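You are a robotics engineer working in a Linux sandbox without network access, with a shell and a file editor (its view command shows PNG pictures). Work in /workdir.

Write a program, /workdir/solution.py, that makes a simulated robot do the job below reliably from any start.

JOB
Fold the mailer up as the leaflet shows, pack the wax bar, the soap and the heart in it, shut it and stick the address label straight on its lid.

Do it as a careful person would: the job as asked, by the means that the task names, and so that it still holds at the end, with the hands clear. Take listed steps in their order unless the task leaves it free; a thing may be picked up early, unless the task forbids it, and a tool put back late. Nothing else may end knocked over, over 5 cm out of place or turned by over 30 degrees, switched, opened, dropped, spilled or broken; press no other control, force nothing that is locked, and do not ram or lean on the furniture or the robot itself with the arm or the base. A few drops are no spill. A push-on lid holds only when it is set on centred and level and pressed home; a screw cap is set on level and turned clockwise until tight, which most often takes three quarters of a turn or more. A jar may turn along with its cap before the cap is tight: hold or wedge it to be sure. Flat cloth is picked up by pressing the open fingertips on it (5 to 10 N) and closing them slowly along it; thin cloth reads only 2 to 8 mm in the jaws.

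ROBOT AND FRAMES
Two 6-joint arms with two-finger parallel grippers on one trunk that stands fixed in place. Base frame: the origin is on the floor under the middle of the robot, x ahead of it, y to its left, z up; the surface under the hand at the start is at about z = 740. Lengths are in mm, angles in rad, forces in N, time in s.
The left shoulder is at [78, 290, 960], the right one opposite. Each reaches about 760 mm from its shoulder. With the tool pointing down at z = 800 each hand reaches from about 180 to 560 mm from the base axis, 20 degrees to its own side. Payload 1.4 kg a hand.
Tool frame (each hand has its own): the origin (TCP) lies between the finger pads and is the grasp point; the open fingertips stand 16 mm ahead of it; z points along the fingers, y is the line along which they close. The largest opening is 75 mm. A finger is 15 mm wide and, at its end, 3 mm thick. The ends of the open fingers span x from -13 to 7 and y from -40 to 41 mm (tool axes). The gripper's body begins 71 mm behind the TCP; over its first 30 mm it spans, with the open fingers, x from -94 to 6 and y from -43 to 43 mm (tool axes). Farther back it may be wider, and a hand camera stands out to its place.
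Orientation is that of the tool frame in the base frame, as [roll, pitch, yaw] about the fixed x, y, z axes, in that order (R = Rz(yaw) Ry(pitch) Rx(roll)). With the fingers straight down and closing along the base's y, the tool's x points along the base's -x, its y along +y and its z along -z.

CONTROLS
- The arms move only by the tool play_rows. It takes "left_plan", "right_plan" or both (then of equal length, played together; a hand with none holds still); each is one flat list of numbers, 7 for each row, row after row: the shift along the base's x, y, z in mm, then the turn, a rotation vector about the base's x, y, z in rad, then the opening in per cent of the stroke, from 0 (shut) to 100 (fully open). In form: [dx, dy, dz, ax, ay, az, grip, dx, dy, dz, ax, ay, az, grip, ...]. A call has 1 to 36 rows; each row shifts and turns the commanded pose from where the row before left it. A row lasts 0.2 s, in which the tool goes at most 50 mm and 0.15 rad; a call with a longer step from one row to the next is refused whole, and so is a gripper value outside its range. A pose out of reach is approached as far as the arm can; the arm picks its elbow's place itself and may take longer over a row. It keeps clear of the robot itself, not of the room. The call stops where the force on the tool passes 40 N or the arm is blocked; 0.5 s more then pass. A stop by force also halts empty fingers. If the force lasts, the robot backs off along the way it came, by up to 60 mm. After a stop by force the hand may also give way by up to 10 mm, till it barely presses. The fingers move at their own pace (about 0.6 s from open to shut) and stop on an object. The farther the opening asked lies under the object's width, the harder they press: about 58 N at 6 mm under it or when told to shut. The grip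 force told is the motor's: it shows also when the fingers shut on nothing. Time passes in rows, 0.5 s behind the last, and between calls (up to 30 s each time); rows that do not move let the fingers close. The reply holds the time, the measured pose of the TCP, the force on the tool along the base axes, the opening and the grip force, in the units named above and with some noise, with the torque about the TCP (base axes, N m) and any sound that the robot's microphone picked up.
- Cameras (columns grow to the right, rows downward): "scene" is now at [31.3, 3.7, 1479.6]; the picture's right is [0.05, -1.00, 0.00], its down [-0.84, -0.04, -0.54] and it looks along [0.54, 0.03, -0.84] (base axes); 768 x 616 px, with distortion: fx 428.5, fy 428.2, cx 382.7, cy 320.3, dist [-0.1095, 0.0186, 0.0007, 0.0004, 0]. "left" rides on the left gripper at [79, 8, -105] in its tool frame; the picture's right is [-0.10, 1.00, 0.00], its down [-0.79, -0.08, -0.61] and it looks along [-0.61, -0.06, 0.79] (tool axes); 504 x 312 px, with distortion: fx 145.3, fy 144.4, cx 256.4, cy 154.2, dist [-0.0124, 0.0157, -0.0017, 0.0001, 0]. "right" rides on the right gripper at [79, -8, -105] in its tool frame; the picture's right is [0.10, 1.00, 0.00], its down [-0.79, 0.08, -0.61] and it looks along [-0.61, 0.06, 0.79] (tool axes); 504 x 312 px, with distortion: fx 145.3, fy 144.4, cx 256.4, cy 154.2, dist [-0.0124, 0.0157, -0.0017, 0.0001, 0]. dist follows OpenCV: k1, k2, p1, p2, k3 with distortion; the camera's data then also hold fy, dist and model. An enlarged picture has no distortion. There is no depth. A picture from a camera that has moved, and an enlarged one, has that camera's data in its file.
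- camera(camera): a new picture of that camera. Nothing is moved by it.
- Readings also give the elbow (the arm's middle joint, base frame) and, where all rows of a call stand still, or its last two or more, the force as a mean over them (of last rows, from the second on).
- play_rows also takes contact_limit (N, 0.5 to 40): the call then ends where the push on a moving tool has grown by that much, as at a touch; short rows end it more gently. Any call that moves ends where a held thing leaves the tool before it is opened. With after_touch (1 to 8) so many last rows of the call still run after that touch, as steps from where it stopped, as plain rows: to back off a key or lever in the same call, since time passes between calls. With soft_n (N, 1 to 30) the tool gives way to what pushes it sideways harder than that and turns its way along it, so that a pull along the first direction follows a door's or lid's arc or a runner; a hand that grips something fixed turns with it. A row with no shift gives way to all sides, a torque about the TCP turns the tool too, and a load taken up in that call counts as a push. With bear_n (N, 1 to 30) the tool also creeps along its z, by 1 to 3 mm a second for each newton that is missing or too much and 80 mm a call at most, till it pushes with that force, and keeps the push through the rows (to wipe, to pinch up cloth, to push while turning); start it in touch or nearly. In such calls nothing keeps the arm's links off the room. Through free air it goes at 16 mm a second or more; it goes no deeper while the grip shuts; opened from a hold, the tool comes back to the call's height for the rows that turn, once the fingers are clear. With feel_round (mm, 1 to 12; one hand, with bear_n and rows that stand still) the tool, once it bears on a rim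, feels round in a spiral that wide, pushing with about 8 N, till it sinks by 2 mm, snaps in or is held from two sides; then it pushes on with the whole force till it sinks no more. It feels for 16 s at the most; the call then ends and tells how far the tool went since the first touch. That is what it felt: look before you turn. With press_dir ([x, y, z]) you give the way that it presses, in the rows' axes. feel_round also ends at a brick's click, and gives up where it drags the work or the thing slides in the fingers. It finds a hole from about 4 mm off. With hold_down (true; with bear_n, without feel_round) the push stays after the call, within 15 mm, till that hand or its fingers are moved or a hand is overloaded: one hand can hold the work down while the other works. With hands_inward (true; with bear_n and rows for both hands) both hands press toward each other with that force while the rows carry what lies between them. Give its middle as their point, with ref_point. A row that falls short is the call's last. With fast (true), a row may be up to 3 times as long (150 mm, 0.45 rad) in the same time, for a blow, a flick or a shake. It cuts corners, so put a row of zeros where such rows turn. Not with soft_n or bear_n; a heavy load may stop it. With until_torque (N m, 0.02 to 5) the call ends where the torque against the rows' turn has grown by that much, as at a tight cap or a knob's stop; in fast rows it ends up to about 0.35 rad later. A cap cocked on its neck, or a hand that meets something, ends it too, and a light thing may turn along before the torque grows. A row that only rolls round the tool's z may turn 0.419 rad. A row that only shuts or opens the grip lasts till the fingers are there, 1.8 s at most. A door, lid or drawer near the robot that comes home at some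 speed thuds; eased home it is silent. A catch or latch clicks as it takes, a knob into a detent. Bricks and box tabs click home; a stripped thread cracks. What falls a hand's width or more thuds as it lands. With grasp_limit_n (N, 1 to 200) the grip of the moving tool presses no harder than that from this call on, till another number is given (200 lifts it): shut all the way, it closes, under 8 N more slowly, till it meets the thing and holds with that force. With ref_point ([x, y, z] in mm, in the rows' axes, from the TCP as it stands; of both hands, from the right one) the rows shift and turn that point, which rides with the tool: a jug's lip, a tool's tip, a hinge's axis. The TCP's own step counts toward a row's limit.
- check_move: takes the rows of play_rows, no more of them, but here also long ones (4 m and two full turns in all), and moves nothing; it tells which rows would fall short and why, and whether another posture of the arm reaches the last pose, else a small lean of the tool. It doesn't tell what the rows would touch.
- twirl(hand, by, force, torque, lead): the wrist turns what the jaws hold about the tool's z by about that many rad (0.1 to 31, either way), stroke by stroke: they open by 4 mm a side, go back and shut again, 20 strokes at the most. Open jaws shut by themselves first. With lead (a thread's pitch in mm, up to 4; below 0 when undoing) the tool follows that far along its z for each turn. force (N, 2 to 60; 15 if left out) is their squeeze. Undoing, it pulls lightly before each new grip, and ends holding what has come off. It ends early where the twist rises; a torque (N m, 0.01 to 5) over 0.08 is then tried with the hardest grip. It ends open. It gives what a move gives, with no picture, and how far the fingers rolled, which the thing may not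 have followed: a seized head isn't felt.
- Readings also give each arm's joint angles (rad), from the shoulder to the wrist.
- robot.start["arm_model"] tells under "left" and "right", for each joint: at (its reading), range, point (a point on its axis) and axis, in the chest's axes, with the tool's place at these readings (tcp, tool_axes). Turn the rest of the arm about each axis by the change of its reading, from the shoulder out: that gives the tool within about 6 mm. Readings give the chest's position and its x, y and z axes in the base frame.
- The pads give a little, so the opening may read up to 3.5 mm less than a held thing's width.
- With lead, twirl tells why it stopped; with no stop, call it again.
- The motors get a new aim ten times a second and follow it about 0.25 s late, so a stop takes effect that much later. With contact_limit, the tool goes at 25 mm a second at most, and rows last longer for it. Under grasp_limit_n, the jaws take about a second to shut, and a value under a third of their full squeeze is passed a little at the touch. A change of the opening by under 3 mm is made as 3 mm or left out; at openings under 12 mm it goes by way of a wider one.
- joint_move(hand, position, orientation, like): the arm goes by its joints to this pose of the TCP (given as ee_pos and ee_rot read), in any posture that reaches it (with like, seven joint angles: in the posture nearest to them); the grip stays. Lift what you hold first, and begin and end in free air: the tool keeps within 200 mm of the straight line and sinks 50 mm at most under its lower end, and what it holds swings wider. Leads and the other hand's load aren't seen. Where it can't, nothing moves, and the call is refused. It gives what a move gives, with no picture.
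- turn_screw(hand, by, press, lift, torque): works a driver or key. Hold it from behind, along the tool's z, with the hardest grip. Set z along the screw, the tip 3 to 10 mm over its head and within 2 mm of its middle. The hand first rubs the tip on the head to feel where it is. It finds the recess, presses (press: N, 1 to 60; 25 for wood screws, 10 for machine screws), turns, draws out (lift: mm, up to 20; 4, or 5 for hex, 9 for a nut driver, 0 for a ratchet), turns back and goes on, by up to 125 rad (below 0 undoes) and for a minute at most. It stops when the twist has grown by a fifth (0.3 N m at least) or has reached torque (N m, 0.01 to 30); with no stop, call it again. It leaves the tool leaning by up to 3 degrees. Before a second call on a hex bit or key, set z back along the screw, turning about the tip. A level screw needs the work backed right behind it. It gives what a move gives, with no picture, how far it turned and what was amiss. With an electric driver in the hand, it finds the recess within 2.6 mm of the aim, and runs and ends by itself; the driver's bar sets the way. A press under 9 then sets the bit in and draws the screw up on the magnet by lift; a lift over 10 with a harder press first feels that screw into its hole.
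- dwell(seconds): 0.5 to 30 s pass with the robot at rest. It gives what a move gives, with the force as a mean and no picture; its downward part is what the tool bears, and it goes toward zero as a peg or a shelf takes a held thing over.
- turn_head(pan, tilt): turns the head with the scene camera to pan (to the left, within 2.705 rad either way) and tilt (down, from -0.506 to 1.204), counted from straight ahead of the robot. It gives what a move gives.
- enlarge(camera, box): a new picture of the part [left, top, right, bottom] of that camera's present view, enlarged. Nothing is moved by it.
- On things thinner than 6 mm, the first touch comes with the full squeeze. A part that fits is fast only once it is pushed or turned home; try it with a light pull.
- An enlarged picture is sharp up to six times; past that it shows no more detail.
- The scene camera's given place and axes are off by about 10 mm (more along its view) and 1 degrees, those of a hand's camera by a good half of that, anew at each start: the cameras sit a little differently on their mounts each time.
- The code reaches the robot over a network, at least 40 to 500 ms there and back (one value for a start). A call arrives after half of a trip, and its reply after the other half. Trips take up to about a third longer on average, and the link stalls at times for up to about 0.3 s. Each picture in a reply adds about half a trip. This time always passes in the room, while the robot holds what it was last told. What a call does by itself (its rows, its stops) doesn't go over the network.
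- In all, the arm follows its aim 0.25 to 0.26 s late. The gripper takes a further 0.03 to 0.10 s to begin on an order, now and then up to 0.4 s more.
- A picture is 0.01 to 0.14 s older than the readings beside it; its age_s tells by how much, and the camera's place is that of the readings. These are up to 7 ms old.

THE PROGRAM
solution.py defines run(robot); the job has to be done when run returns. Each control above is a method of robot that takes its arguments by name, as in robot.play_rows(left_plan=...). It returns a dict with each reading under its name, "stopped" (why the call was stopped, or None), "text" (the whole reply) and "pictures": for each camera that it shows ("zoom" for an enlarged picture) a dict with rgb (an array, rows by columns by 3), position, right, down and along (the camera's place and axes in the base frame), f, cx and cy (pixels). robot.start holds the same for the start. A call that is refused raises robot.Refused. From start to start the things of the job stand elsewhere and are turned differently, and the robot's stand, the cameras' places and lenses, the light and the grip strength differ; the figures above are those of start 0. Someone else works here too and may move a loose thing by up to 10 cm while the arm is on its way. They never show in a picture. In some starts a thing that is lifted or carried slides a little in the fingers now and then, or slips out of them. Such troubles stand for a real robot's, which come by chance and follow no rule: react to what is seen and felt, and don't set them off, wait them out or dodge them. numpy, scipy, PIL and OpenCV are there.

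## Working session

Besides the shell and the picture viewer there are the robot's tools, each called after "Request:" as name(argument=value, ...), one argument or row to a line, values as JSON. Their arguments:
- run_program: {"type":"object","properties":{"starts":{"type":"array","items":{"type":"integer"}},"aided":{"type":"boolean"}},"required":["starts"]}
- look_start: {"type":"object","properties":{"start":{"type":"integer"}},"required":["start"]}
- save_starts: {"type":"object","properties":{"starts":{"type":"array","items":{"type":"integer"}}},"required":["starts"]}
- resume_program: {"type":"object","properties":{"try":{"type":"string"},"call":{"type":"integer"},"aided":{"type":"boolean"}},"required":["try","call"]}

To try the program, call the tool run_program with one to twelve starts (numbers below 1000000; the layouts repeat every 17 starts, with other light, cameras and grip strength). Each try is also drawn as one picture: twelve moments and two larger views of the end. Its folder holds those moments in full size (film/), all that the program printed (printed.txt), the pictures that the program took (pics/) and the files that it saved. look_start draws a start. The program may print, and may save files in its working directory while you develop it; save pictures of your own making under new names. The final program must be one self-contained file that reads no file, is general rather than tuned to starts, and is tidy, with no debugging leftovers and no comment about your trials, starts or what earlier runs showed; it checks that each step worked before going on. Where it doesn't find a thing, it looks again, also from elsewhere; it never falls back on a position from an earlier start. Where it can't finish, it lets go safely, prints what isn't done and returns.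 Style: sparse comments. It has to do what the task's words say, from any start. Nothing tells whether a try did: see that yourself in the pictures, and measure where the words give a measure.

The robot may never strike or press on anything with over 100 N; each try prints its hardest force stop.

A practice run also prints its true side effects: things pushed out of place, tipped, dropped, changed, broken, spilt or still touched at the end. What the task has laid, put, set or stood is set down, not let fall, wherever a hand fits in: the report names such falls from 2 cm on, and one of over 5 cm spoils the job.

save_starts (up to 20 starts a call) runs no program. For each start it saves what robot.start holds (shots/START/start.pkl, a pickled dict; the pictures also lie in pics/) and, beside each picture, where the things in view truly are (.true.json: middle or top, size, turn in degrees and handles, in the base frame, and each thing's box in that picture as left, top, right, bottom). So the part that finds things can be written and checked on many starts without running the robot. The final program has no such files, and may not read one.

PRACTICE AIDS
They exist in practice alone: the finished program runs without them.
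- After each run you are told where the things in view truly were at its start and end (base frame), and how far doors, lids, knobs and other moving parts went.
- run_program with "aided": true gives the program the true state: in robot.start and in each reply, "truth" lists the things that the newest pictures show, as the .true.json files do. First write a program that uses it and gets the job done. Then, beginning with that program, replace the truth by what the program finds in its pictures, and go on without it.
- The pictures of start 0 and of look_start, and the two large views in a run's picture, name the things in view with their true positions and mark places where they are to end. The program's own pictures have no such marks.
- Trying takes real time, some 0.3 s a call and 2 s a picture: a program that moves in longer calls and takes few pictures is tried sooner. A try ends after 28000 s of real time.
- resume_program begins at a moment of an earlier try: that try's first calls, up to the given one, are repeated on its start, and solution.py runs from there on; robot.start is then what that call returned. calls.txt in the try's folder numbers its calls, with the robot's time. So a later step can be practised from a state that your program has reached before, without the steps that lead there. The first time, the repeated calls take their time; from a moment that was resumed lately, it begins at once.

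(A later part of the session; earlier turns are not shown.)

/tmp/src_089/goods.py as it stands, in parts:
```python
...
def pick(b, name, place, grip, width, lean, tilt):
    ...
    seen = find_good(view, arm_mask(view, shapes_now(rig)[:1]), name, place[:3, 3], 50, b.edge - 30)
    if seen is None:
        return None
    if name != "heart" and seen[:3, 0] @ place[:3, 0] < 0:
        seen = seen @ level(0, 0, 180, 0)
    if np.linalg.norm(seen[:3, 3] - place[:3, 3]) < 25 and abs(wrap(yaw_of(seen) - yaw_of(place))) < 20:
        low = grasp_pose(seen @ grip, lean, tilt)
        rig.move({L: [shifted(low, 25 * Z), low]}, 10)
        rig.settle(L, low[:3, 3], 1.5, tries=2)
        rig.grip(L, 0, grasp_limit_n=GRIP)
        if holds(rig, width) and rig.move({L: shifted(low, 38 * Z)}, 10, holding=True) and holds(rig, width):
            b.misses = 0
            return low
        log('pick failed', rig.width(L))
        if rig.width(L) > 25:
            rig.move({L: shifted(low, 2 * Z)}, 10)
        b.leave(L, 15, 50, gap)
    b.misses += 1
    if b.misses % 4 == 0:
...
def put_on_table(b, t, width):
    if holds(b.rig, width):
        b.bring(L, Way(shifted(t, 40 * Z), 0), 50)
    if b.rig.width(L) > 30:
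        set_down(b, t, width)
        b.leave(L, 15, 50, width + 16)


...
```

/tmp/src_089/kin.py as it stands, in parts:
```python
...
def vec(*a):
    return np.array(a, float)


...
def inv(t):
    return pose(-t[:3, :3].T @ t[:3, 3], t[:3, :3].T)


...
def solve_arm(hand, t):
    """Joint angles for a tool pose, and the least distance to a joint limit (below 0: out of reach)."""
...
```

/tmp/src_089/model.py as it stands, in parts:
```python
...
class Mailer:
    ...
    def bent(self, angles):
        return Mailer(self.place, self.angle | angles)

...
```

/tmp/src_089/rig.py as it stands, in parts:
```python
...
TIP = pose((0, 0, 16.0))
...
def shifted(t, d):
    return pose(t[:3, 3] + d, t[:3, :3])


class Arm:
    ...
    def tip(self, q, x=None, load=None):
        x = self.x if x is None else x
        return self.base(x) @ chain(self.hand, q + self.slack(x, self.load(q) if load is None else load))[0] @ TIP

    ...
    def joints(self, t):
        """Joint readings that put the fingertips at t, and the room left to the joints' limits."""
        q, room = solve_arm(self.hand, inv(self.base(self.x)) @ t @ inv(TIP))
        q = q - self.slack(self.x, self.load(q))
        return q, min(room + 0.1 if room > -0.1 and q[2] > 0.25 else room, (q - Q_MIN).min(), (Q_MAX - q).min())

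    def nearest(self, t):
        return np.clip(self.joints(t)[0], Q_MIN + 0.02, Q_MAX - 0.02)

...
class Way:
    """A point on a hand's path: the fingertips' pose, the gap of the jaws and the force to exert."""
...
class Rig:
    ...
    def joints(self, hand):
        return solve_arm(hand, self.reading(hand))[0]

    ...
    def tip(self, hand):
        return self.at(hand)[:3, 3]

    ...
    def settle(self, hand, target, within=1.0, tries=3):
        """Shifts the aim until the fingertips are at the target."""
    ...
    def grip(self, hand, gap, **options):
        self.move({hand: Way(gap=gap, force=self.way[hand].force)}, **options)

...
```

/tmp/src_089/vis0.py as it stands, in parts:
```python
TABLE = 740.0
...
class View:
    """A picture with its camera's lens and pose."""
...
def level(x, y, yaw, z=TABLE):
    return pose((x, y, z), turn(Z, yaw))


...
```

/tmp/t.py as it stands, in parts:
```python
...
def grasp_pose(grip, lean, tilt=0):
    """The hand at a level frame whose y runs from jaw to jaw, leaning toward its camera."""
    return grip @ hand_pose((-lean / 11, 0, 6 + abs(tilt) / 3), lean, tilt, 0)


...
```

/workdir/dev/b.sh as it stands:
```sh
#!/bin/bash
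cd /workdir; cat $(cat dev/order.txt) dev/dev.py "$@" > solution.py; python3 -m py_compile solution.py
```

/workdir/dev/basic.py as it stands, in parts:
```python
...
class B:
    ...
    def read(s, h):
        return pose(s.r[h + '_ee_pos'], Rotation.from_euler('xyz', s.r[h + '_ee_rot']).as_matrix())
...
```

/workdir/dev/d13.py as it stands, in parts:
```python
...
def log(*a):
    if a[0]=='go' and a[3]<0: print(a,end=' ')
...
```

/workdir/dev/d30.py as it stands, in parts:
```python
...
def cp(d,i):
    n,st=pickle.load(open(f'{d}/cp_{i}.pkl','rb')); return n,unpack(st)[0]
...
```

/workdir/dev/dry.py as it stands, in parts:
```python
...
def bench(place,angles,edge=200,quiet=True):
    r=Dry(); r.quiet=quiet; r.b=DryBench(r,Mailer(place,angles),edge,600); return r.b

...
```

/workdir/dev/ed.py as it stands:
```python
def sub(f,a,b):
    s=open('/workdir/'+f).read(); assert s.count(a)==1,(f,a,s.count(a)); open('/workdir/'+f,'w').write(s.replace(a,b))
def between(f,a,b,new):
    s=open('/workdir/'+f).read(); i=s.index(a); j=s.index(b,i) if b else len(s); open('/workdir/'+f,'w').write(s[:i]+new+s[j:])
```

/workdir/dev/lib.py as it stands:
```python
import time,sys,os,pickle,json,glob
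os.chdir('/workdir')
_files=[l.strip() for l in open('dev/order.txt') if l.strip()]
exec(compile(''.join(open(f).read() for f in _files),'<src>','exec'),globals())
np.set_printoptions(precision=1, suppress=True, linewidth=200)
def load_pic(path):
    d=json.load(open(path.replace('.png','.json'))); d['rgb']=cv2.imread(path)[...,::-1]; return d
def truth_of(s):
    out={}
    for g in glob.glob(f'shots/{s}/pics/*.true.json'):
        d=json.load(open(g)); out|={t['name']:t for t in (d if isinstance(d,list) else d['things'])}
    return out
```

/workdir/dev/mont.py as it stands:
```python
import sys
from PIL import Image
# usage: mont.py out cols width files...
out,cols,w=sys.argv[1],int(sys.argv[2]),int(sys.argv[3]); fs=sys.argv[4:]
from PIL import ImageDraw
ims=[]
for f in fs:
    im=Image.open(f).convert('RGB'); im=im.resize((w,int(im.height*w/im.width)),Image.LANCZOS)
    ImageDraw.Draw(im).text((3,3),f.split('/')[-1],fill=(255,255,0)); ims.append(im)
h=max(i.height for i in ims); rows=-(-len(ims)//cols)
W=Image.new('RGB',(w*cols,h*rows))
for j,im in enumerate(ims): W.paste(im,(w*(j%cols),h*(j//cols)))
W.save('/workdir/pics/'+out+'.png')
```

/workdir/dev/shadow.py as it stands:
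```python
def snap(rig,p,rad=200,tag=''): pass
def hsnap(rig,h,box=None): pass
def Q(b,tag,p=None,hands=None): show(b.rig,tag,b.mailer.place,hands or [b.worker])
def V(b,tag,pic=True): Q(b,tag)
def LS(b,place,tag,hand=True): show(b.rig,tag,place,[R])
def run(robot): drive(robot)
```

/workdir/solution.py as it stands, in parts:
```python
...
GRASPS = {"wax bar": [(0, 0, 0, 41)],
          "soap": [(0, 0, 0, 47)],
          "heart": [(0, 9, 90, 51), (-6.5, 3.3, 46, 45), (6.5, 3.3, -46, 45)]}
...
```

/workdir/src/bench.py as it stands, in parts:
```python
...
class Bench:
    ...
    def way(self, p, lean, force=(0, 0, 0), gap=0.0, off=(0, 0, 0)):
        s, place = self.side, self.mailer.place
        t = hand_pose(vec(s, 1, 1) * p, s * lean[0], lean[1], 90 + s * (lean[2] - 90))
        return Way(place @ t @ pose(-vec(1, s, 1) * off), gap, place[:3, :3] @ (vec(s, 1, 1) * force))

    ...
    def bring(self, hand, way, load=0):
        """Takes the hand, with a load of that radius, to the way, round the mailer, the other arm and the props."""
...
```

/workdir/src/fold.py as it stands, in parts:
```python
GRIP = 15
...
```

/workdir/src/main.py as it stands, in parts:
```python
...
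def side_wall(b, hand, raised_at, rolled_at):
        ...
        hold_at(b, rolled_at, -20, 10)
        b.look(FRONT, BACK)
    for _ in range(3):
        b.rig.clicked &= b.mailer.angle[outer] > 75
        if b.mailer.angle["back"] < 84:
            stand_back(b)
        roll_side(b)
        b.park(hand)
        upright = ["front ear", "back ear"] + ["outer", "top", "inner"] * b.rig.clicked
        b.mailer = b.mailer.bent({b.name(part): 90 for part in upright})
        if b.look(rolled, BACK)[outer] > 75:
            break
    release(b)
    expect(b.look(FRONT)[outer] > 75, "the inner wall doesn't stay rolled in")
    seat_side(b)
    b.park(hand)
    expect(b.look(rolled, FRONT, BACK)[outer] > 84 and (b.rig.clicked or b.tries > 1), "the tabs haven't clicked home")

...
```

```bash
cd /workdir && sed -n '/==== 0/,/==== 1/p' runs/091_start66/log.txt | cut -c1-170; for d in runs/091*; do echo $d $(sed -n '/==== 3/,/==== 5/p' $d/log.txt | grep '^look' | python3 -c "
import sys,re
o=[]
for i,l in enumerate(sys.stdin):
    e=re.findall(r'([LR])backE=(-?[\d.]+)',l); d={}
    for k,v in e: d.setdefault(k,[]).append(round(float(v)))
    o.append(l.split()[1]+':'+'/'.join(str(v) for v in d.get('R' if i<5 else 'L',[])))
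print(' '.join(o))"); done
```

```text
==== 0 moving the goods aside
good wax bar 0.79 (array([377.9, 269. ]), 36)
good soap 0.8 (array([563.9, 371. ]), 42)
good heart 1.23 (array([652.4, 245. ]), 162)
park wax bar (41, 15, 0) [470. 458. 740.] 0
good wax bar 0.79 (array([377.9, 272. ]), 33)
pick failed 0.0
good wax bar 0.81 (array([400.4, 213.5]), 33)
good soap 0.8 (array([563.9, 371. ]), 42)
good heart 1.23 (array([652.4, 245. ]), 162)
park heart (45, 35, -8) [470. 458. 740.] 0
good heart 1.51 (array([665.9, 249.5]), 165)
good wax bar 0.81 (array([400.4, 213.5]), 33)
good soap 0.54 (array([467.9, 492.5]), 9)
good heart 1.21 (array([481.4, 458. ]), 150)
park wax bar (41, 15, 0) [565. 366. 740.] 0
good wax bar 0.78 (array([398.9, 213.5]), 33)
good wax bar 0.87 (array([560.9, 366.5]), 9)
good soap 0.53 (array([467.9, 492.5]), 9)
good heart 1.21 (array([481.4, 458. ]), 150)
CHECKPOINT 0 call 77 t 140.0 cpu 11
==== 1 raising the back wall
runs/091_start100 0.89:-26 0.85:-26 0.9:-19/-19 0.9:46/45 0.94:91 0.91:-25 0.9:-25 0.94:-19 0.96:45/44 0.99:94
runs/091_start101 0.89:-18 0.91:-18 0.92:-15/-14 0.93:45/44 0.92:92 0.91:-18 0.9:-18 0.93:-13 0.93:45/45 0.97:92
runs/091_start103 0.89:-20 0.94:-20 0.92:-19/-19 0.94:44/44 0.93:93 0.9:-22 0.9:-22 0.91:-17 0.93:45/45 0.96:92
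runs/091_start106 0.61:-20 0.9:-20 0.93:-16/-16 0.92:45/44 0.89:90 0.88:-18 0.88:-18 0.92:-13 0.92:44/44 0.9:93
runs/091_start107 0.84:-22 0.88:-22 0.9:-16/-16 0.92:42/41 0.93:90 0.9:-21 0.91:-21 0.96:-16 0.94:43/43 0.93:92
runs/091_start108 0.78:-18 0.89:-18 0.91:-14/-14 0.91:44/44 0.93:92 0.91:-18 0.91:-18 0.93:-13 0.94:46/46 0.97:93
runs/091_start109 0.82:-20 0.92:-20 0.91:-16/-17 0.92:44/43 0.92:92 0.91:-19 0.9:-19 0.94:-14 0.94:45/45 0.97:91
runs/091_start110 0.9:-12 0.93:-12 0.89:-10/-10 0.93:45/45 0.94:92 0.93:-12 0.92:-12 0.94:-9 0.95:46/46 0.95:92
runs/091_start111 0.85:-20 0.94:-20 0.92:-18/-17 0.92:46/45 0.9:92 0.88:-20 0.9:-20 0.94:-15 0.95:46/45 0.98:94
runs/091_start112 0.89:-26 0.87:-26 0.9:-21/-21 0.92:45/44 0.94:92 0.91:-26 0.88:-26 0.93:-20 0.93:46/46 0.98:92
runs/091_start66 0.8:-24 0.91:-24 0.88:-22 0.9:46/45 0.93:92 0.9:-23 0.89:-23 0.96:-18 0.95:46/46 0.98:95
runs/091_start87 0.91:-26 0.86:-26 0.9:-19/-19 0.92:44/44 0.89:92 0.86:-25 0.88:-25 0.92:-20 0.93:45/45 0.97:94
```

```bash
cd /workdir && python3 - <<'E'
exec(open('dev/ed.py').read())
sub('src/main.py','''        upright = ["front ear", "back ear"] + ["outer", "top", "inner"] * b.rig.clicked
''','''        upright = ("front ear", "back ear") + (("outer", "top", "inner") if b.rig.clicked else ())
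''')
E
sed -n '50,80p' runs/091_start66/calls.txt | cut -c1-110; ls runs/091_start66/s0*.jpg | head -12; python3 dev/mont.py a 3 600 runs/091_start66/s0[1-6].jpg; grep -B12 -A8 'STOP 310' runs/091_start111/log.txt | cut -c1-170
```

```text
50 90.1 s play_rows
51 90.3 s enlarge
52 95.3 s play_rows
53 95.5 s enlarge
54 98.0 s play_rows
55 98.9 s play_rows
56 99.8 s play_rows
57 102.2 s play_rows
58 104.1 s play_rows
59 107.6 s play_rows
60 109.9 s play_rows
61 111.4 s play_rows
62 113.4 s play_rows
63 116.3 s play_rows
64 116.5 s enlarge
65 120.0 s play_rows
66 120.2 s enlarge
67 122.4 s play_rows
68 123.3 s play_rows
69 124.1 s play_rows
70 126.6 s play_rows
71 128.0 s play_rows
72 130.9 s play_rows
73 133.2 s play_rows
74 134.7 s play_rows
75 136.7 s play_rows
76 140.0 s play_rows
77 140.2 s enlarge
78 140.8 s camera
79 141.2 s enlarge
80 144.9 s play_rows
runs/091_start66/s00.jpg
runs/091_start66/s01.jpg
runs/091_start66/s02.jpg
runs/091_start66/s03.jpg
runs/091_start66/s04.jpg
runs/091_start66/s05.jpg
runs/091_start66/s06.jpg
runs/091_start66/s07.jpg
runs/091_start66/s08.jpg
runs/091_start66/s09.jpg
  search 0.51 0.51 [401.1 -1.1 -90.1] fro
look 0.51 [401.1 -1.1 -90.1] front=87.3 back=84.4 LfrontE=97.9 LbackE=93.8 Louter=48.5 Ltop=49.0 Linner=4.0 RfrontE=95.3 RbackE=92.0 Ltop=80 LfrontE=90 Louter=90 @=(410, 
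  search 0.39 0.39 [401.2 8.6 -90.3] fron
look 0.39 [401.2 8.6 -90.3] front=87.3 back=84.4 LfrontE=97.9 LbackE=93.8 Louter=48.5 Ltop=49.0 Linner=4.0 RfrontE=95.3 RbackE=92.0 back=88 Linner=99
  search 0.34 0.34 [400.8 9.1 -90.2] fron
look 0.34 [400.8 9.1 -90.2] front=87.2 back=88.4 LfrontE=97.9 LbackE=93.8 Louter=48.5 Ltop=49.0 Linner=4.0 RfrontE=95.3 RbackE=92.0 @=(409, -1, 742, -90, 0)
300 cup L[-72.6 -38.9  69.9] e[ 6.7 -3.9  0.9] f[-1.4 -0.4  1.1] g54.0
304 over L[-73.  -35.8  33.5] e[ 6.8 -0.8 -3.4] f[-0.6 -0.2  0.8] g41.2
306 low L[-86.8 -35.7  12. ] e[ 5.6 -0.7 -1. ] f[-0.   0.1  0.3] g33.2
307 shut L[-85.4 -36.7  12.4] e[ 8.6 -1.7 -1.6] f[-0.7  0.1  1.4] g8.9
308 open L[-81.9 -37.3  16.6] e[ 3.4 -2.3 -1.4] f[-0.4 -0.1  0.9] g14.8
309 light L[-84.5 -37.8  16.8] e[ 0.9 -2.8 -1.2] f[ 0.2 -0.   0.5] g9.3
   STOP 310 stopped in row 8 (left hand): the force on the tool passed its limit at 40 N (the readings are from after the stop); the commanded pose is now the mea
311 down L[-85.  -38.    3.7] e[ 0.6 -0.4 -0.2] f[-0.1  0.   0.1] g9.3
312 low L[-88.1 -36.6  10.7] e[ 4.3 -1.6 -2.3] f[0.1 0.2 0.9] g31.2
313 shut L[-85.9 -37.1   9.1] e[ 8.1 -2.1 -4.9] f[-0.9 -0.3  3.4] g8.9
314 open L[-85.  -37.9  15. ] e[ 0.9 -2.9 -3. ] f[-0.3  0.3  1.3] g14.8
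315 light L[-84.8 -37.9  14.9] e[ 1.1 -2.9 -3.1] f[-0.3  0.3  1.4] g9.3
316 down L[-85.1 -37.3   3.1] e[ 0.7 -2.3 -1.9] f[-0.1  0.1  0.9] g9.3
317 low L[-88.  -36.8  11.3] e[ 4.4 -1.8 -1.7] f[-0.1  0.3  0.6] g31.4
318 shut L[-86.  -37.1   9.6] e[ 8.  -2.1 -4.4] f[-1.2 -0.4  3.3] g8.9
```

View /workdir/pics/a.png

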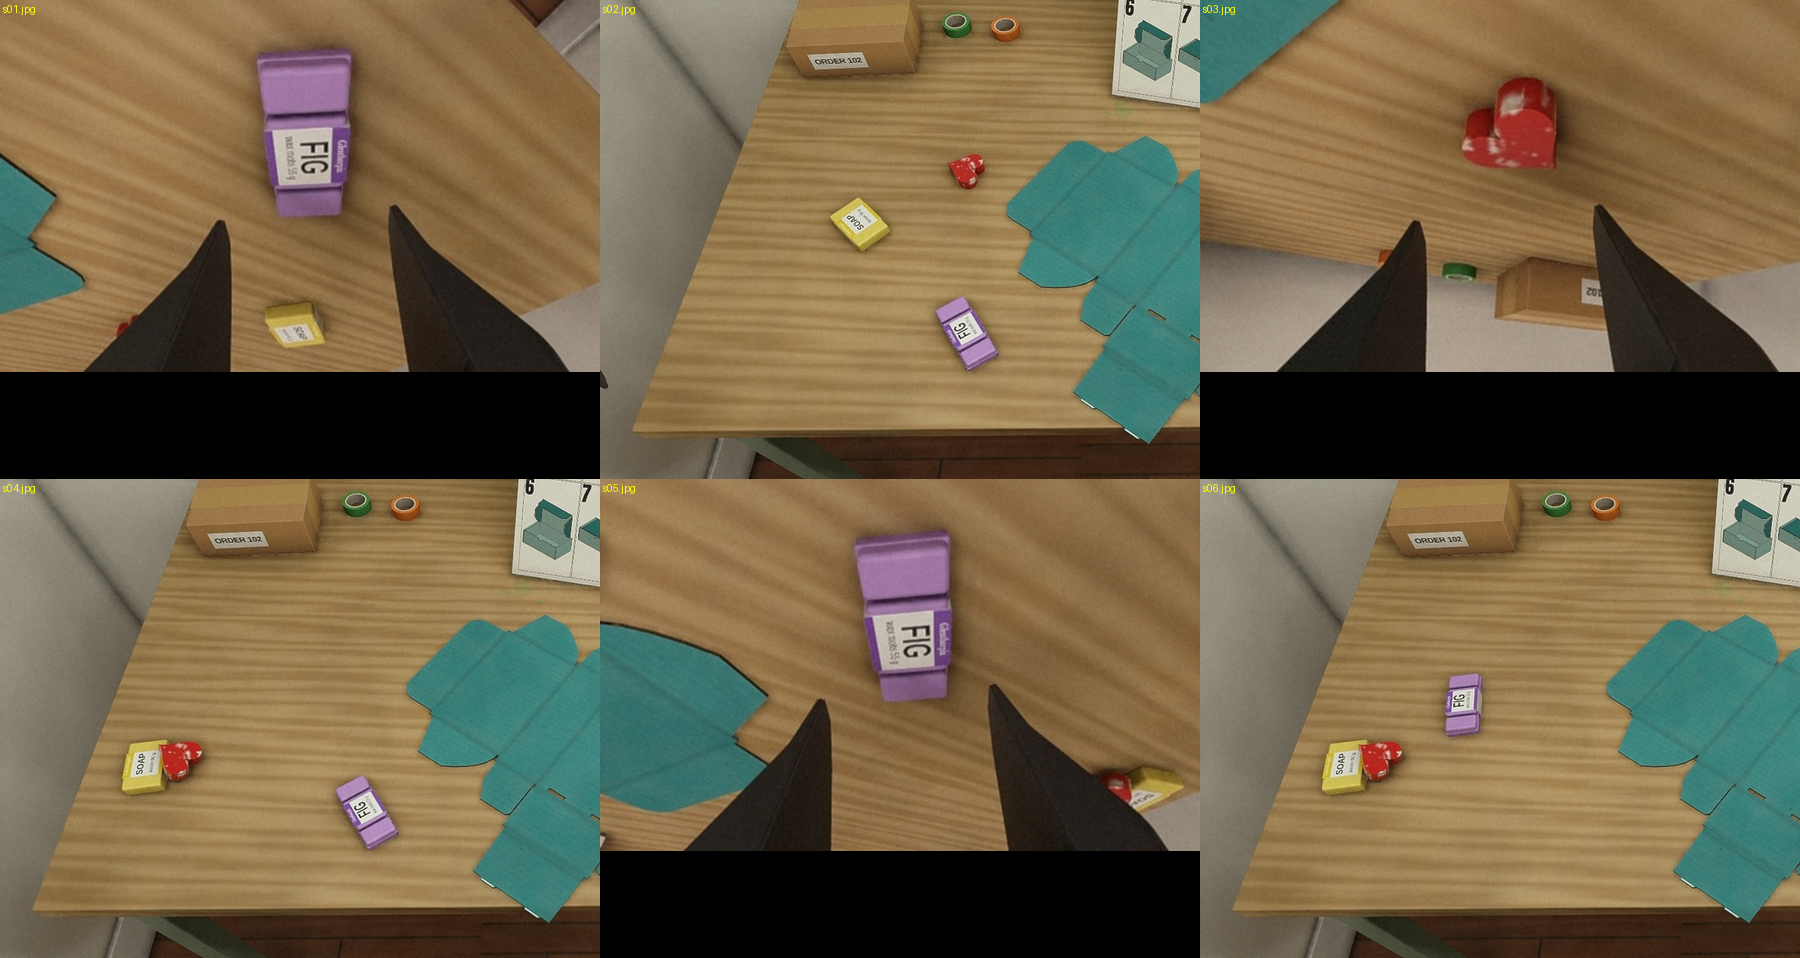

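```bash
cd /workdir && cat dev/d30.py | head -20; cat > dev/d52.py <<'E'
__name__='x'
exec(open('/workdir/dev/d30.py').read())
b=cp('091_start66','survey')
b=b[0] if isinstance(b,(list,tuple)) else b
arm=b.rig.arm[L]
spot=vec(470,458,740); goal=level(*spot[:2], math.degrees(math.atan2(300 - spot[1], 60 - spot[0])))
there=shifted(grasp_pose(goal,35,-8),40*Z)
for g in GRASPS['heart'][1:]:
  for flip in (0,180):
    low=shifted(grasp_pose(level(666,249.5,165)@level(g[0],g[1],g[2]+flip,0),35,-8),38*Z)
    if arm.joints(low)[1]<0.1: continue
    qa,qb=arm.nearest(low),arm.nearest(there); print(np.degrees(qa).round(),np.degrees(qb).round())
    for s in np.linspace(0,1,9): t=arm.tip(qa+(qb-qa)*s); print((t[:3,3]-(0,0,TABLE)).round(),end=' ')
    print()
E
python3 dev/d52.py; grep -h '^go left' runs/091_start66/log.txt | head -3
```

```text
# where the packed goods lie in the box (top-face fit with the front wall's shadow hidden)
exec(open('/workdir/dev/lib.py').read())
def log(*a): pass
def unpack(o):
    if isinstance(o, tuple) and len(o) and isinstance(o[0], str) and o[0] == '@robot': return None
    if isinstance(o, tuple) and len(o) and isinstance(o[0], str) and o[0] == '@obj':
        x = object.__new__(globals()[o[1]]); x.__dict__.update({k: unpack(v) for k, v in o[2].items()}); return x
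    if isinstance(o, dict): return {k: unpack(v) for k, v in o.items()}
    if isinstance(o, list): return [unpack(v) for v in o]
    return o
def cp(d,i):
    n,st=pickle.load(open(f'{d}/cp_{i}.pkl','rb')); return n,unpack(st)[0]
if __name__=='__main__':
  for d in sorted(sum([glob.glob('runs/'+p+'*') for p in sys.argv[1:]],[])):
    if not os.path.exists(d+'/cp_10.pkl'): continue
    n,b=cp(d,10)
    for f in sorted(glob.glob(d+'/pics/*_zoom.png'))[::-1][:45]:
        v=View(load_pic(f))
        if np.linalg.norm(v.given[:3,3]-b.rig.scene.given[:3,3])>20: continue
        v.pose=b.rig.scene.pose
go left 5 0.0
go left 14 0.0
go left 9 0.0Traceback (most recent call last):
  File "/workdir/dev/d52.py", line 3, in <module>
    b=cp('091_start66','survey')
  File "<string>", line 12, in cp
FileNotFoundError: [Errno 2] No such file or directory: '091_start66/cp_survey.pkl'
```

```bash
cd /workdir && sed -i "s/b=cp('091_start66','survey')/b=cp('runs\/091_start66','survey')[1]/" dev/d52.py && python3 dev/d52.py
```

```text
[  7.  74.  35.  44. 106.  36.] [-24.  32. 113.   5.  82.   3.]
[674. 246.  47.] [666. 283.  49.] [651. 318.  50.] [632. 350.  51.] [607. 380.  52.] [579. 407.  52.] [546. 429.  51.] [511. 447.  50.] [473. 459.  49.] 
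```

```bash
cd /workdir && cat > solution.py <<'E'
def run(robot):
    r = robot.camera(camera="scene")
    print([(t["name"], t["centre"], t.get("tilt")) for t in r.get("truth", []) if t["name"] in ("soap", "heart", "wax bar")], r["left_ee_pos"] if "left_ee_pos" in r else "")
    robot.enlarge(camera="scene", box=[60, 150, 360, 390])
E
echo ok
```

```text
ok
```

Request:
resume_program(
  try="091_start66",
  call=58,
  aided=true,
)

```text
start 66: the program ran to its end; ended at 105 s after 2 calls; force stops 0; side effects: order heart is still touched; picture: runs/092_start66/film.png
truly, at the start (base frame, mm): mailer middle [478.0, -89.0, 741.0], turned -35.0 degrees; wax bar middle [375.0, 274.0, 748.0], turned 34.0 degrees; mailer inside top [481.0, -86.0, 743.0], turned -35.0 degrees; soap middle [558.0, 378.0, 748.0], turned 45.0 degrees; heart middle [648.0, 253.0, 748.0], turned 164.0 degrees; address label middle [412.0, -371.0, 815.0], turned -126.0 degrees; mailer left front ear middle [328.0, -92.0, 741.0], turned to -0.0 degrees (shut 90.0, open 0.0); mailer front wall middle [426.0, -163.0, 741.0], turned to 0.0 degrees (shut 90.0, open 0.0); mailer left outer wall middle [372.0, -14.0, 741.0], turned to 0.0 degrees (shut 90.0, open 0.0); mailer left inner wall middle [316.0, 26.0, 741.0], turned to 0.0 degrees (shut 90.0, open 0.0); mailer left back ear middle [431.0, 54.0, 741.0], turned to 0.0 degrees (shut 90.0, open 0.0); mailer left lid wing middle [492.0, 122.0, 741.0], turned to 0.0 degrees (shut 90.0, open 0.0); mailer left wall top middle [344.0, 6.0, 741.0], turned to -0.0 degrees (shut 90.0, open 0.0); mailer right front ear middle [526.0, -232.0, 741.0], turned to -0.0 degrees (shut 90.0, open 0.0); mailer back wall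 middle [531.0, -15.0, 741.0], turned to -0.0 degrees (shut 90.0, open 0.0); label feeder middle [446.0, -394.0, 777.0], turned -126.0 degrees
truly, at the end (base frame, mm): mailer middle [478.0, -89.0, 741.0], turned -35.0 degrees; wax bar middle [397.0, 218.0, 748.0], turned 33.0 degrees; mailer inside top [481.0, -86.0, 743.0], turned -35.0 degrees; soap middle [558.0, 378.0, 748.0], turned 45.0 degrees; heart middle [643.0, 254.0, 774.0], turned 164.0 degrees; address label middle [412.0, -371.0, 815.0], turned -126.0 degrees; mailer tuck flap middle [631.0, 127.0, 741.0], turned to -0.0 degrees (shut 90.0, open 0.0); mailer left lid wing middle [492.0, 122.0, 741.0], turned to 0.0 degrees (shut 90.0, open 0.0); mailer lid middle [582.0, 57.0, 741.0], turned to -0.0 degrees (shut 90.0, open 0.0); mailer right lid wing middle [672.0, -6.0, 741.0], turned to 0.0 degrees (shut 90.0, open 0.0); label feeder middle [446.0, -394.0, 777.0], turned -126.0 degrees; washi tape roll middle [941.0, 225.0, 747.0], turned -94.0 degrees; mailer back wall middle [531.0, -15.0, 741.0], turned to -0.0 degrees (shut 90.0, open 0.0); mailer left back ear middle [431.0, 54.0, 741.0], turned to 0.0 degrees (shut 90.0, open 0.0); washi tape roll middle [950.0, 304.0, 747.0], turned -91.0 degrees; parcel middle [904.0, 445.0, 770.0], turned -86.0 degrees
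truly, parts that move: mailer left front ear turns from 90 (shut) to 0 (open) degrees: -0 at the start, -0 to -0 on the way, -0 at the end; mailer front wall turns from 90 (shut) to 0 (open) degrees: 0 at the start, 0 to 0 on the way, 0 at the end; mailer left outer wall turns from 90 (shut) to 0 (open) degrees: 0 at the start, 0 to 0 on the way, 0 at the end; mailer left inner wall turns from 90 (shut) to 0 (open) degrees: 0 at the start, 0 to 0 on the way, 0 at the end; mailer left back ear turns from 90 (shut) to 0 (open) degrees: 0 at the start, 0 to 0 on the way, 0 at the end; mailer left lid wing turns from 90 (shut) to 0 (open) degrees: 0 at the start, 0 to 0 on the way, 0 at the end; mailer left wall top turns from 90 (shut) to 0 (open) degrees: -0 at the start, -0 to -0 on the way, -0 at the end; mailer right front ear turns from 90 (shut) to 0 (open) degrees: -0 at the start, -0 to -0 on the way, -0 at the end
[('wax bar', [397.0, 218.0, 748.0], 0), ('soap', [558.0, 378.0, 748.0], 0), ('heart', [643.0, 254.0, 774.0], 3)]
```

Request:
resume_program(
  try="091_start66",
  call=59,
  aided=true,
)

```text
start 66: the program ran to its end; ended at 108 s after 2 calls; force stops 0; side effects: order heart is still touched; picture: runs/093_start66/film.png
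truly, at the start (base frame, mm): mailer middle [478.0, -89.0, 741.0], turned -35.0 degrees; wax bar middle [375.0, 274.0, 748.0], turned 34.0 degrees; mailer inside top [481.0, -86.0, 743.0], turned -35.0 degrees; soap middle [558.0, 378.0, 748.0], turned 45.0 degrees; heart middle [648.0, 253.0, 748.0], turned 164.0 degrees; address label middle [412.0, -371.0, 815.0], turned -126.0 degrees; mailer left front ear middle [328.0, -92.0, 741.0], turned to -0.0 degrees (shut 90.0, open 0.0); mailer front wall middle [426.0, -163.0, 741.0], turned to 0.0 degrees (shut 90.0, open 0.0); mailer left outer wall middle [372.0, -14.0, 741.0], turned to 0.0 degrees (shut 90.0, open 0.0); mailer left inner wall middle [316.0, 26.0, 741.0], turned to 0.0 degrees (shut 90.0, open 0.0); mailer left back ear middle [431.0, 54.0, 741.0], turned to 0.0 degrees (shut 90.0, open 0.0); mailer left lid wing middle [492.0, 122.0, 741.0], turned to 0.0 degrees (shut 90.0, open 0.0); mailer left wall top middle [344.0, 6.0, 741.0], turned to -0.0 degrees (shut 90.0, open 0.0); mailer right front ear middle [526.0, -232.0, 741.0], turned to -0.0 degrees (shut 90.0, open 0.0); mailer back wall middle [531.0, -15.0, 741.0], turned to -0.0 degrees (shut 90.0, open 0.0); label feeder middle [446.0, -394.0, 777.0], turned -126.0 degrees
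truly, at the end (base frame, mm): mailer middle [478.0, -89.0, 741.0], turned -35.0 degrees; wax bar middle [397.0, 218.0, 748.0], turned 33.0 degrees; mailer inside top [481.0, -86.0, 743.0], turned -35.0 degrees; soap middle [461.0, 492.0, 748.0], turned 9.0 degrees; heart middle [443.0, 462.0, 775.0], turned 149.0 degrees; address label middle [412.0, -371.0, 815.0], turned -126.0 degrees; label feeder middle [446.0, -394.0, 777.0], turned -126.0 degrees; mailer left lid wing middle [492.0, 122.0, 741.0], turned to 0.0 degrees (shut 90.0, open 0.0); mailer tuck flap middle [631.0, 127.0, 741.0], turned to -0.0 degrees (shut 90.0, open 0.0); mailer left back ear middle [431.0, 54.0, 741.0], turned to 0.0 degrees (shut 90.0, open 0.0); mailer front wall middle [426.0, -163.0, 741.0], turned to 0.0 degrees (shut 90.0, open 0.0); mailer right front ear middle [526.0, -232.0, 741.0], turned to -0.0 degrees (shut 90.0, open 0.0); mailer lid middle [582.0, 57.0, 741.0], turned to -0.0 degrees (shut 90.0, open 0.0); mailer left front ear middle [328.0, -92.0, 741.0], turned to -0.0 degrees (shut 90.0, open 0.0)
truly, parts that move: mailer left front ear turns from 90 (shut) to 0 (open) degrees: -0 at the start, -0 to -0 on the way, -0 at the end; mailer front wall turns from 90 (shut) to 0 (open) degrees: 0 at the start, 0 to 0 on the way, 0 at the end; mailer left outer wall turns from 90 (shut) to 0 (open) degrees: 0 at the start, 0 to 0 on the way, 0 at the end; mailer left inner wall turns from 90 (shut) to 0 (open) degrees: 0 at the start, 0 to 0 on the way, 0 at the end; mailer left back ear turns from 90 (shut) to 0 (open) degrees: 0 at the start, 0 to 0 on the way, 0 at the end; mailer left lid wing turns from 90 (shut) to 0 (open) degrees: 0 at the start, 0 to 0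 on the way, 0 at the end; mailer left wall top turns from 90 (shut) to 0 (open) degrees: -0 at the start, -0 to -0 on the way, -0 at the end; mailer right front ear turns from 90 (shut) to 0 (open) degrees: -0 at the start, -0 to -0 on the way, -0 at the end
[('wax bar', [397.0, 218.0, 748.0], 0), ('soap', [461.0, 492.0, 748.0], 0), ('heart', [442.0, 462.0, 775.0], 11)]
```

```bash
cd /workdir && ls runs/093_start66/pics runs/092_start66/pics | tr '\n' ' '; cat > dev/d53.py <<'E'
__name__='x'
exec(open('/workdir/dev/d30.py').read())
b=cp('runs/091_start66','survey')[1]; arm=b.rig.arm[L]
print(arm.x.round(2))
for d in ('092','093'):
    for f in sorted(glob.glob(f'runs/{d}_start66/pics/*_left.png'))[-1:]:
        v=View(load_pic(f)); r=v.given@inv(arm.mount)@inv(TIP); q=solve_arm(L,r)[0]
        print(f,'reading tip',(r@TIP)[:3,3].round(),'q',np.degrees(q).round(),'model tip',arm.tip(q)[:3,3].round())
for d in sorted(glob.glob('runs/091_*')):
    a=cp(d,'survey')[1].rig.arm[L]; print(d[9:],a.x[:12].round(1),a.x[18:].round(2))
E
python3 dev/d53.py; cat src/calib.py
```

```text
runs/092_start66/pics: 074_scene.json 074_scene.png 075_zoom.json 075_zoom.png  runs/093_start66/pics: 077_scene.json 077_scene.png 078_zoom.json 078_zoom.png [  0.1   0.1   0.2  -5.1  -1.8  -2.4 -17.6   0.3   0.3   0.6  -0.3  -0.1  -2.6  -0.4   5.7  -0.1   0.6  -0.1  -0.1   0.    0.5   0.5]
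start100 [  0.1  -0.4  -0.1  -4.5  -1.7  -2.9 -18.5   0.9  -0.4   0.4  -0.4  -0.1] [ 0.  -0.   0.4  0.4]
start101 [-0.4 -0.1  0.7  4.1  2.4 -3.3 -1.7 -2.9 -5.6  0.1 -1.2  0.4] [ 0.1 -0.1  0.4  1. ]
start103 [-0.4 -0.8  0.8  1.1 -2.3 -1.4  2.8  2.5 -4.1  0.1 -1.   0.4] [0.1 0.  0.5 0.4]
start106 [ 0.2  0.2  0.2  1.9  0.7 -1.1 -1.  -1.9 -2.2  0.  -1.  -0.2] [ 0.1 -0.1  0.4  0.7]
start107 [ 0.6  0.3  1.5  2.8  0.5  3.6  9.   1.1 -2.7 -0.5 -1.4 -0.6] [ 0.  -0.1  0.5  0.9]
start108 [-0.5  0.   0.2  4.8 -1.7 -2.   8.9  1.2 -5.7  0.1 -1.8  0.5] [ 0.1 -0.   0.7  0.8]
start109 [ 0.6 -0.2  0.3  2.4 -0.4  1.1  9.2  0.3 -7.5 -0.2 -1.2 -0.6] [ 0.1 -0.1  0.6  1. ]
start110 [ 0.6 -0.5  0.3  0.4  0.6 -1.6  3.3  0.  -3.8 -0.  -0.9 -0.6] [0.1 0.  0.4 0.7]
start111 [-0.2 -0.7  1.2 -0.2 -1.9 -4.3 -7.6 -1.  -3.9  0.2 -1.   0.2] [ 0.1 -0.1  0.4  0.8]
start112 [ -0.6   0.    0.5  -4.8  -2.1   0.7 -11.3  -0.8   2.3   0.4  -1.1   0.6] [ 0.1 -0.   0.2  0.8]
start66 [  0.1   0.1   0.2  -5.1  -1.8  -2.3 -17.6   0.3   0.3   0.6  -0.3  -0.1] [-0.1  0.   0.5  0.5]
start87 [ 0.  -1.2  0.8 -1.4 -0.5  0.7  3.7 -0.  -3.  -0.2 -0.8 -0. ] [0.1 0.  0.6 0.9]


def fingertip_ray(view):
    """Direction to the end of the shut fingers, a dark blunt cone in an enlarged picture of their own camera."""
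    y, x = np.mgrid[-70:71, -50:51] * 870 / view.f[0]
    depth = np.minimum(y, (9.5 + 0.39 * y - np.abs(x)) / 1.07)
    edge = -depth * np.exp(-depth ** 2 / 18) * (y < 60)
    edge = (edge - np.abs(edge) * edge.sum() / np.abs(edge).sum()) * 2 / np.abs(edge).sum()
    contrast = cv2.filter2D(np.log(view.rgb.max(2) + 10.0), -1, edge)
    v, u = np.unravel_index(contrast.argmax(), contrast.shape)
    return (vec(u, v) - view.c) / view.f if contrast.max() > 0.7 else None


SURVEY = ((-20, 40, 190, 0, 25, 0), (-90, 110, 130, 40, 0, 30), (-110, 40, 120, 10, 10, -70),
          (40, 110, 120, 30, 15, -110), (90, 0, 120, -20, 35, -40), (-20, -90, 120, 15, 20, 10),
          (-100, -30, 110, 0, 0, 50), (0, 90, 110, 25, 30, 60), (10, 20, 100, 0, 25, -10))


def survey_poses(hand, middle):
    s = SIDE[hand]
    for dx, dy, z, lean_x, lean_y, spin in SURVEY:
        yield pose(middle + vec(dx, dy * s, z), turn(X, -lean_x * s) @ turn(Y, -lean_y) @ turn(Z, spin * s) @ DOWN)


def drop_strays(arm):
    """Fits the arm without the pictures that the others don't bear out. Gives the errors of the rest."""
    def fit(shots):
        arm.shots, arm.x = list(shots), arm.EXPECTED.copy()
        return [arm.fit() for _ in range(3)][-1]

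    errors = fit(arm.shots)
    while errors.max() > 3.3 and len(errors) > 5:
        errors = fit(min(itertools.combinations(arm.shots, len(errors) - 1), key=lambda shots: fit(shots).sum()))
    return errors


def calibrate_arm(rig, hand, blank):
    """Fits the arm's true kinematics to what its camera sees of the flat blank. Tells whether they fit."""
    arm = rig.arm[hand]
    arm.shots = []
    middle = apply(blank, (0, 50, 0))
    middle[:2] = np.clip(middle[:2], (390, -60), (470, 60))
    for t in survey_poses(hand, middle):
        if arm.joints(t)[1] < 0.03:
            continue
        rig.travel({hand: Way(t, 0)})
        view, q = rig.hand_view(hand), rig.joints(hand)
        if not arm.shots:
            view.pose = blank @ inv(find_flat_blank(view)) @ view.pose
        fitting, miss = locate_camera(view, blank, (25, 18, 12, 8, 5, 3, 2)[2 * (len(arm.shots) > 2):])
        if fitting < 70 or miss > 0.22:
            continue
        arm.shots.append((q, arm.load(q), view.pose))
        if arm.tip_ray is None:
            arm.tip_ray = fingertip_ray(rig.hand_view(hand, [216, 120, 300, 172]))
        arm.fit()
        rig.way[hand] = Way(arm.tip(rig.aim[hand]), 0)
    fits = len(arm.shots) > 3 and np.median(drop_strays(arm)) < 5
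    log('calibrated', hand, len(arm.shots), arm.x[18:] * 10, arm.tip_ray is not None)
    rig.way[hand] = Way(arm.tip(rig.aim[hand]), 0)
    rig.travel({hand: [shifted(rig.way[hand].t, (0, 0, 80)), PARK[hand]]})
    return fits
```

```bash
cd /workdir && python3 - <<'E'
exec(open('dev/ed.py').read())
sub('src/goods.py','''        rig.settle(L, low[:3, 3], 1.5, tries=2)
        rig.grip(L, 0, grasp_limit_n=GRIP)
''','''        early = max(rig.tip(L)[2] - low[2, 3] - 4, 0); log('early', rig.tip(L)[2] - low[2, 3])
        low = shifted(low, early * Z)
        rig.settle(L, low[:3, 3], 1.5, tries=2)
        rig.grip(L, 0, grasp_limit_n=GRIP)
        low[2, 3] = max(low[2, 3], rig.tip(L)[2])
''')
sub('src/goods.py','''        b.bring(L, Way(shifted(t, 40 * Z), 0), 50)
''','''        b.bring(L, Way(shifted(t, max(b.rig.way[L].t[2, 3] - t[2, 3], 40) * Z), 0), 50)
''')
E
grep -n 'put_on_table\|set_down' src/*.py; sed -n '/^def pick/,/^def set_down/p' src/goods.py; cat > dev/d54.py <<'E'
s=open('/workdir/dev/d13.py').read().split("A={'front':78")[0]
exec(s)
A={'front':87,'back':71,'left back ear':92,'right back ear':92,'left front ear':96,'right front ear':96}
for clicked in (True,False):
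    b=bench(level(385,0,-90),dict(A),edge=240,quiet=2); n=[0]
    def look(*c,**k):
        if c and c[0][0]=='outer': b.mailer=b.mailer.bent({'left outer':50,'back':85})
        if c and c[0][0].startswith('outer+'): print({k:v for k,v in b.mailer.angle.items() if v}); b.mailer=b.mailer.bent({'left outer':89})
        return b.mailer.angle
    b.look=look; r=roll_side
    def roll_side(b,r=r): b.rig.clicked=np.bool_(clicked)
    try: side_wall(b,L,level(400,0,-90),level(400,0,-90))
    except Failed as e: print('Failed',e)
    roll_side=r
E
python3 dev/d54.py | cut -c1-260
```

```text
src/goods.py:154:def set_down(b, t, width):
src/goods.py:160:def put_on_table(b, t, width):
src/goods.py:164:        set_down(b, t, width)
src/goods.py:200:                put_on_table(b, there, way[1])
src/goods.py:251:        set_down(b, in_mailer(b, x, up, y=7), width); S(b, name, rad=150)
src/goods.py:255:        put_on_table(b, taken, width)
src/main.py:203:        set_down(b, shifted(rig.way[L].t, (TABLE + 8 - rig.tip(L)[2]) * Z), rig.width(L))
def pick(b, name, place, grip, width, lean, tilt):
    """Takes the thing and lifts it a little. Gives the pose of the hand where it took it, or None."""
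    rig, gap = b.rig, min(width + 24, 72)
    b.go(L, Way(backed(grasp_pose(place @ grip, lean, tilt), 25, 35), gap))
    view = rig.hand_view(L, [130, 50, 380, 205]); keep(view.rgb)
    seen = find_good(view, arm_mask(view, shapes_now(rig)[:1]), name, place[:3, 3], 50, b.edge - 30)
    if seen is None:
        return None
    if name != "heart" and seen[:3, 0] @ place[:3, 0] < 0:
        seen = seen @ level(0, 0, 180, 0)
    if np.linalg.norm(seen[:3, 3] - place[:3, 3]) < 25 and abs(wrap(yaw_of(seen) - yaw_of(place))) < 20:
        low = grasp_pose(seen @ grip, lean, tilt)
        rig.move({L: [shifted(low, 25 * Z), low]}, 10)
        early = max(rig.tip(L)[2] - low[2, 3] - 4, 0); log('early', rig.tip(L)[2] - low[2, 3])
        low = shifted(low, early * Z)
        rig.settle(L, low[:3, 3], 1.5, tries=2)
        rig.grip(L, 0, grasp_limit_n=GRIP)
        low[2, 3] = max(low[2, 3], rig.tip(L)[2])
        if holds(rig, width) and rig.move({L: shifted(low, 38 * Z)}, 10, holding=True) and holds(rig, width):
            b.misses = 0
            return low
        log('pick failed', rig.width(L))
        if rig.width(L) > 25:
            rig.move({L: shifted(low, 2 * Z)}, 10)
        b.leave(L, 15, 50, gap)
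    b.misses += 1
    if b.misses % 4 == 0:
        log('draw near', b.misses)
        draw_near(b, place)
    elif b.misses > 1:
        log('tip over', b.misses)
        tip_over(b, place, 60 * b.misses)
    return None


def set_down(b, t, width):
{'front': 87, 'back': 85, 'left front ear': 90, 'left back ear': 90, 'left outer': 90, 'left top': 90, 'left inner': 90, 'right front ear': 96, 'right back ear': 92}
{'front': 87, 'back': 85, 'left front ear': 90, 'left back ear': 90, 'left outer': 89, 'left top': 90, 'left inner': 90, 'right front ear': 96, 'right back ear': 92}
{'front': 87, 'back': 85, 'left front ear': 90, 'left back ear': 90, 'left outer': 50, 'left top': 49, 'left inner': 4, 'right front ear': 96, 'right back ear': 92}
{'front': 87, 'back': 85, 'left front ear': 90, 'left back ear': 90, 'left outer': 89, 'left top': 49, 'left inner': 4, 'right front ear': 96, 'right back ear': 92}
Failed the tabs haven't clicked home
```

```bash
cd /workdir && python3 - <<'E'
exec(open('dev/ed.py').read())
sub('src/goods.py','''        early = max(rig.tip(L)[2] - low[2, 3] - 4, 0); log('early', rig.tip(L)[2] - low[2, 3])
        low = shifted(low, early * Z)
''','''        log('early', rig.tip(L)[2] - low[2, 3])
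        # Far out the fingertips may meet the table early.
        low = shifted(low, max(rig.tip(L)[2] - low[2, 3] - 3, 0) * Z)
''')
sub('src/goods.py','''        low[2, 3] = max(low[2, 3], rig.tip(L)[2])
''','')
E
python3 dev/d13.py 'pack' && dev/b.sh dev/shadow.py
```

```text
pack 0 : 
pack 1 : 
pack 2 : 
pack 3 : 
pack 4 : L:right wing -4
pack 5 : L:left wing -3
pack 6 : 
pack 7 : L:right wing -2
pack 8 : L:tuck -18, L:lid -6
pack 9 : L:tuck -18
```

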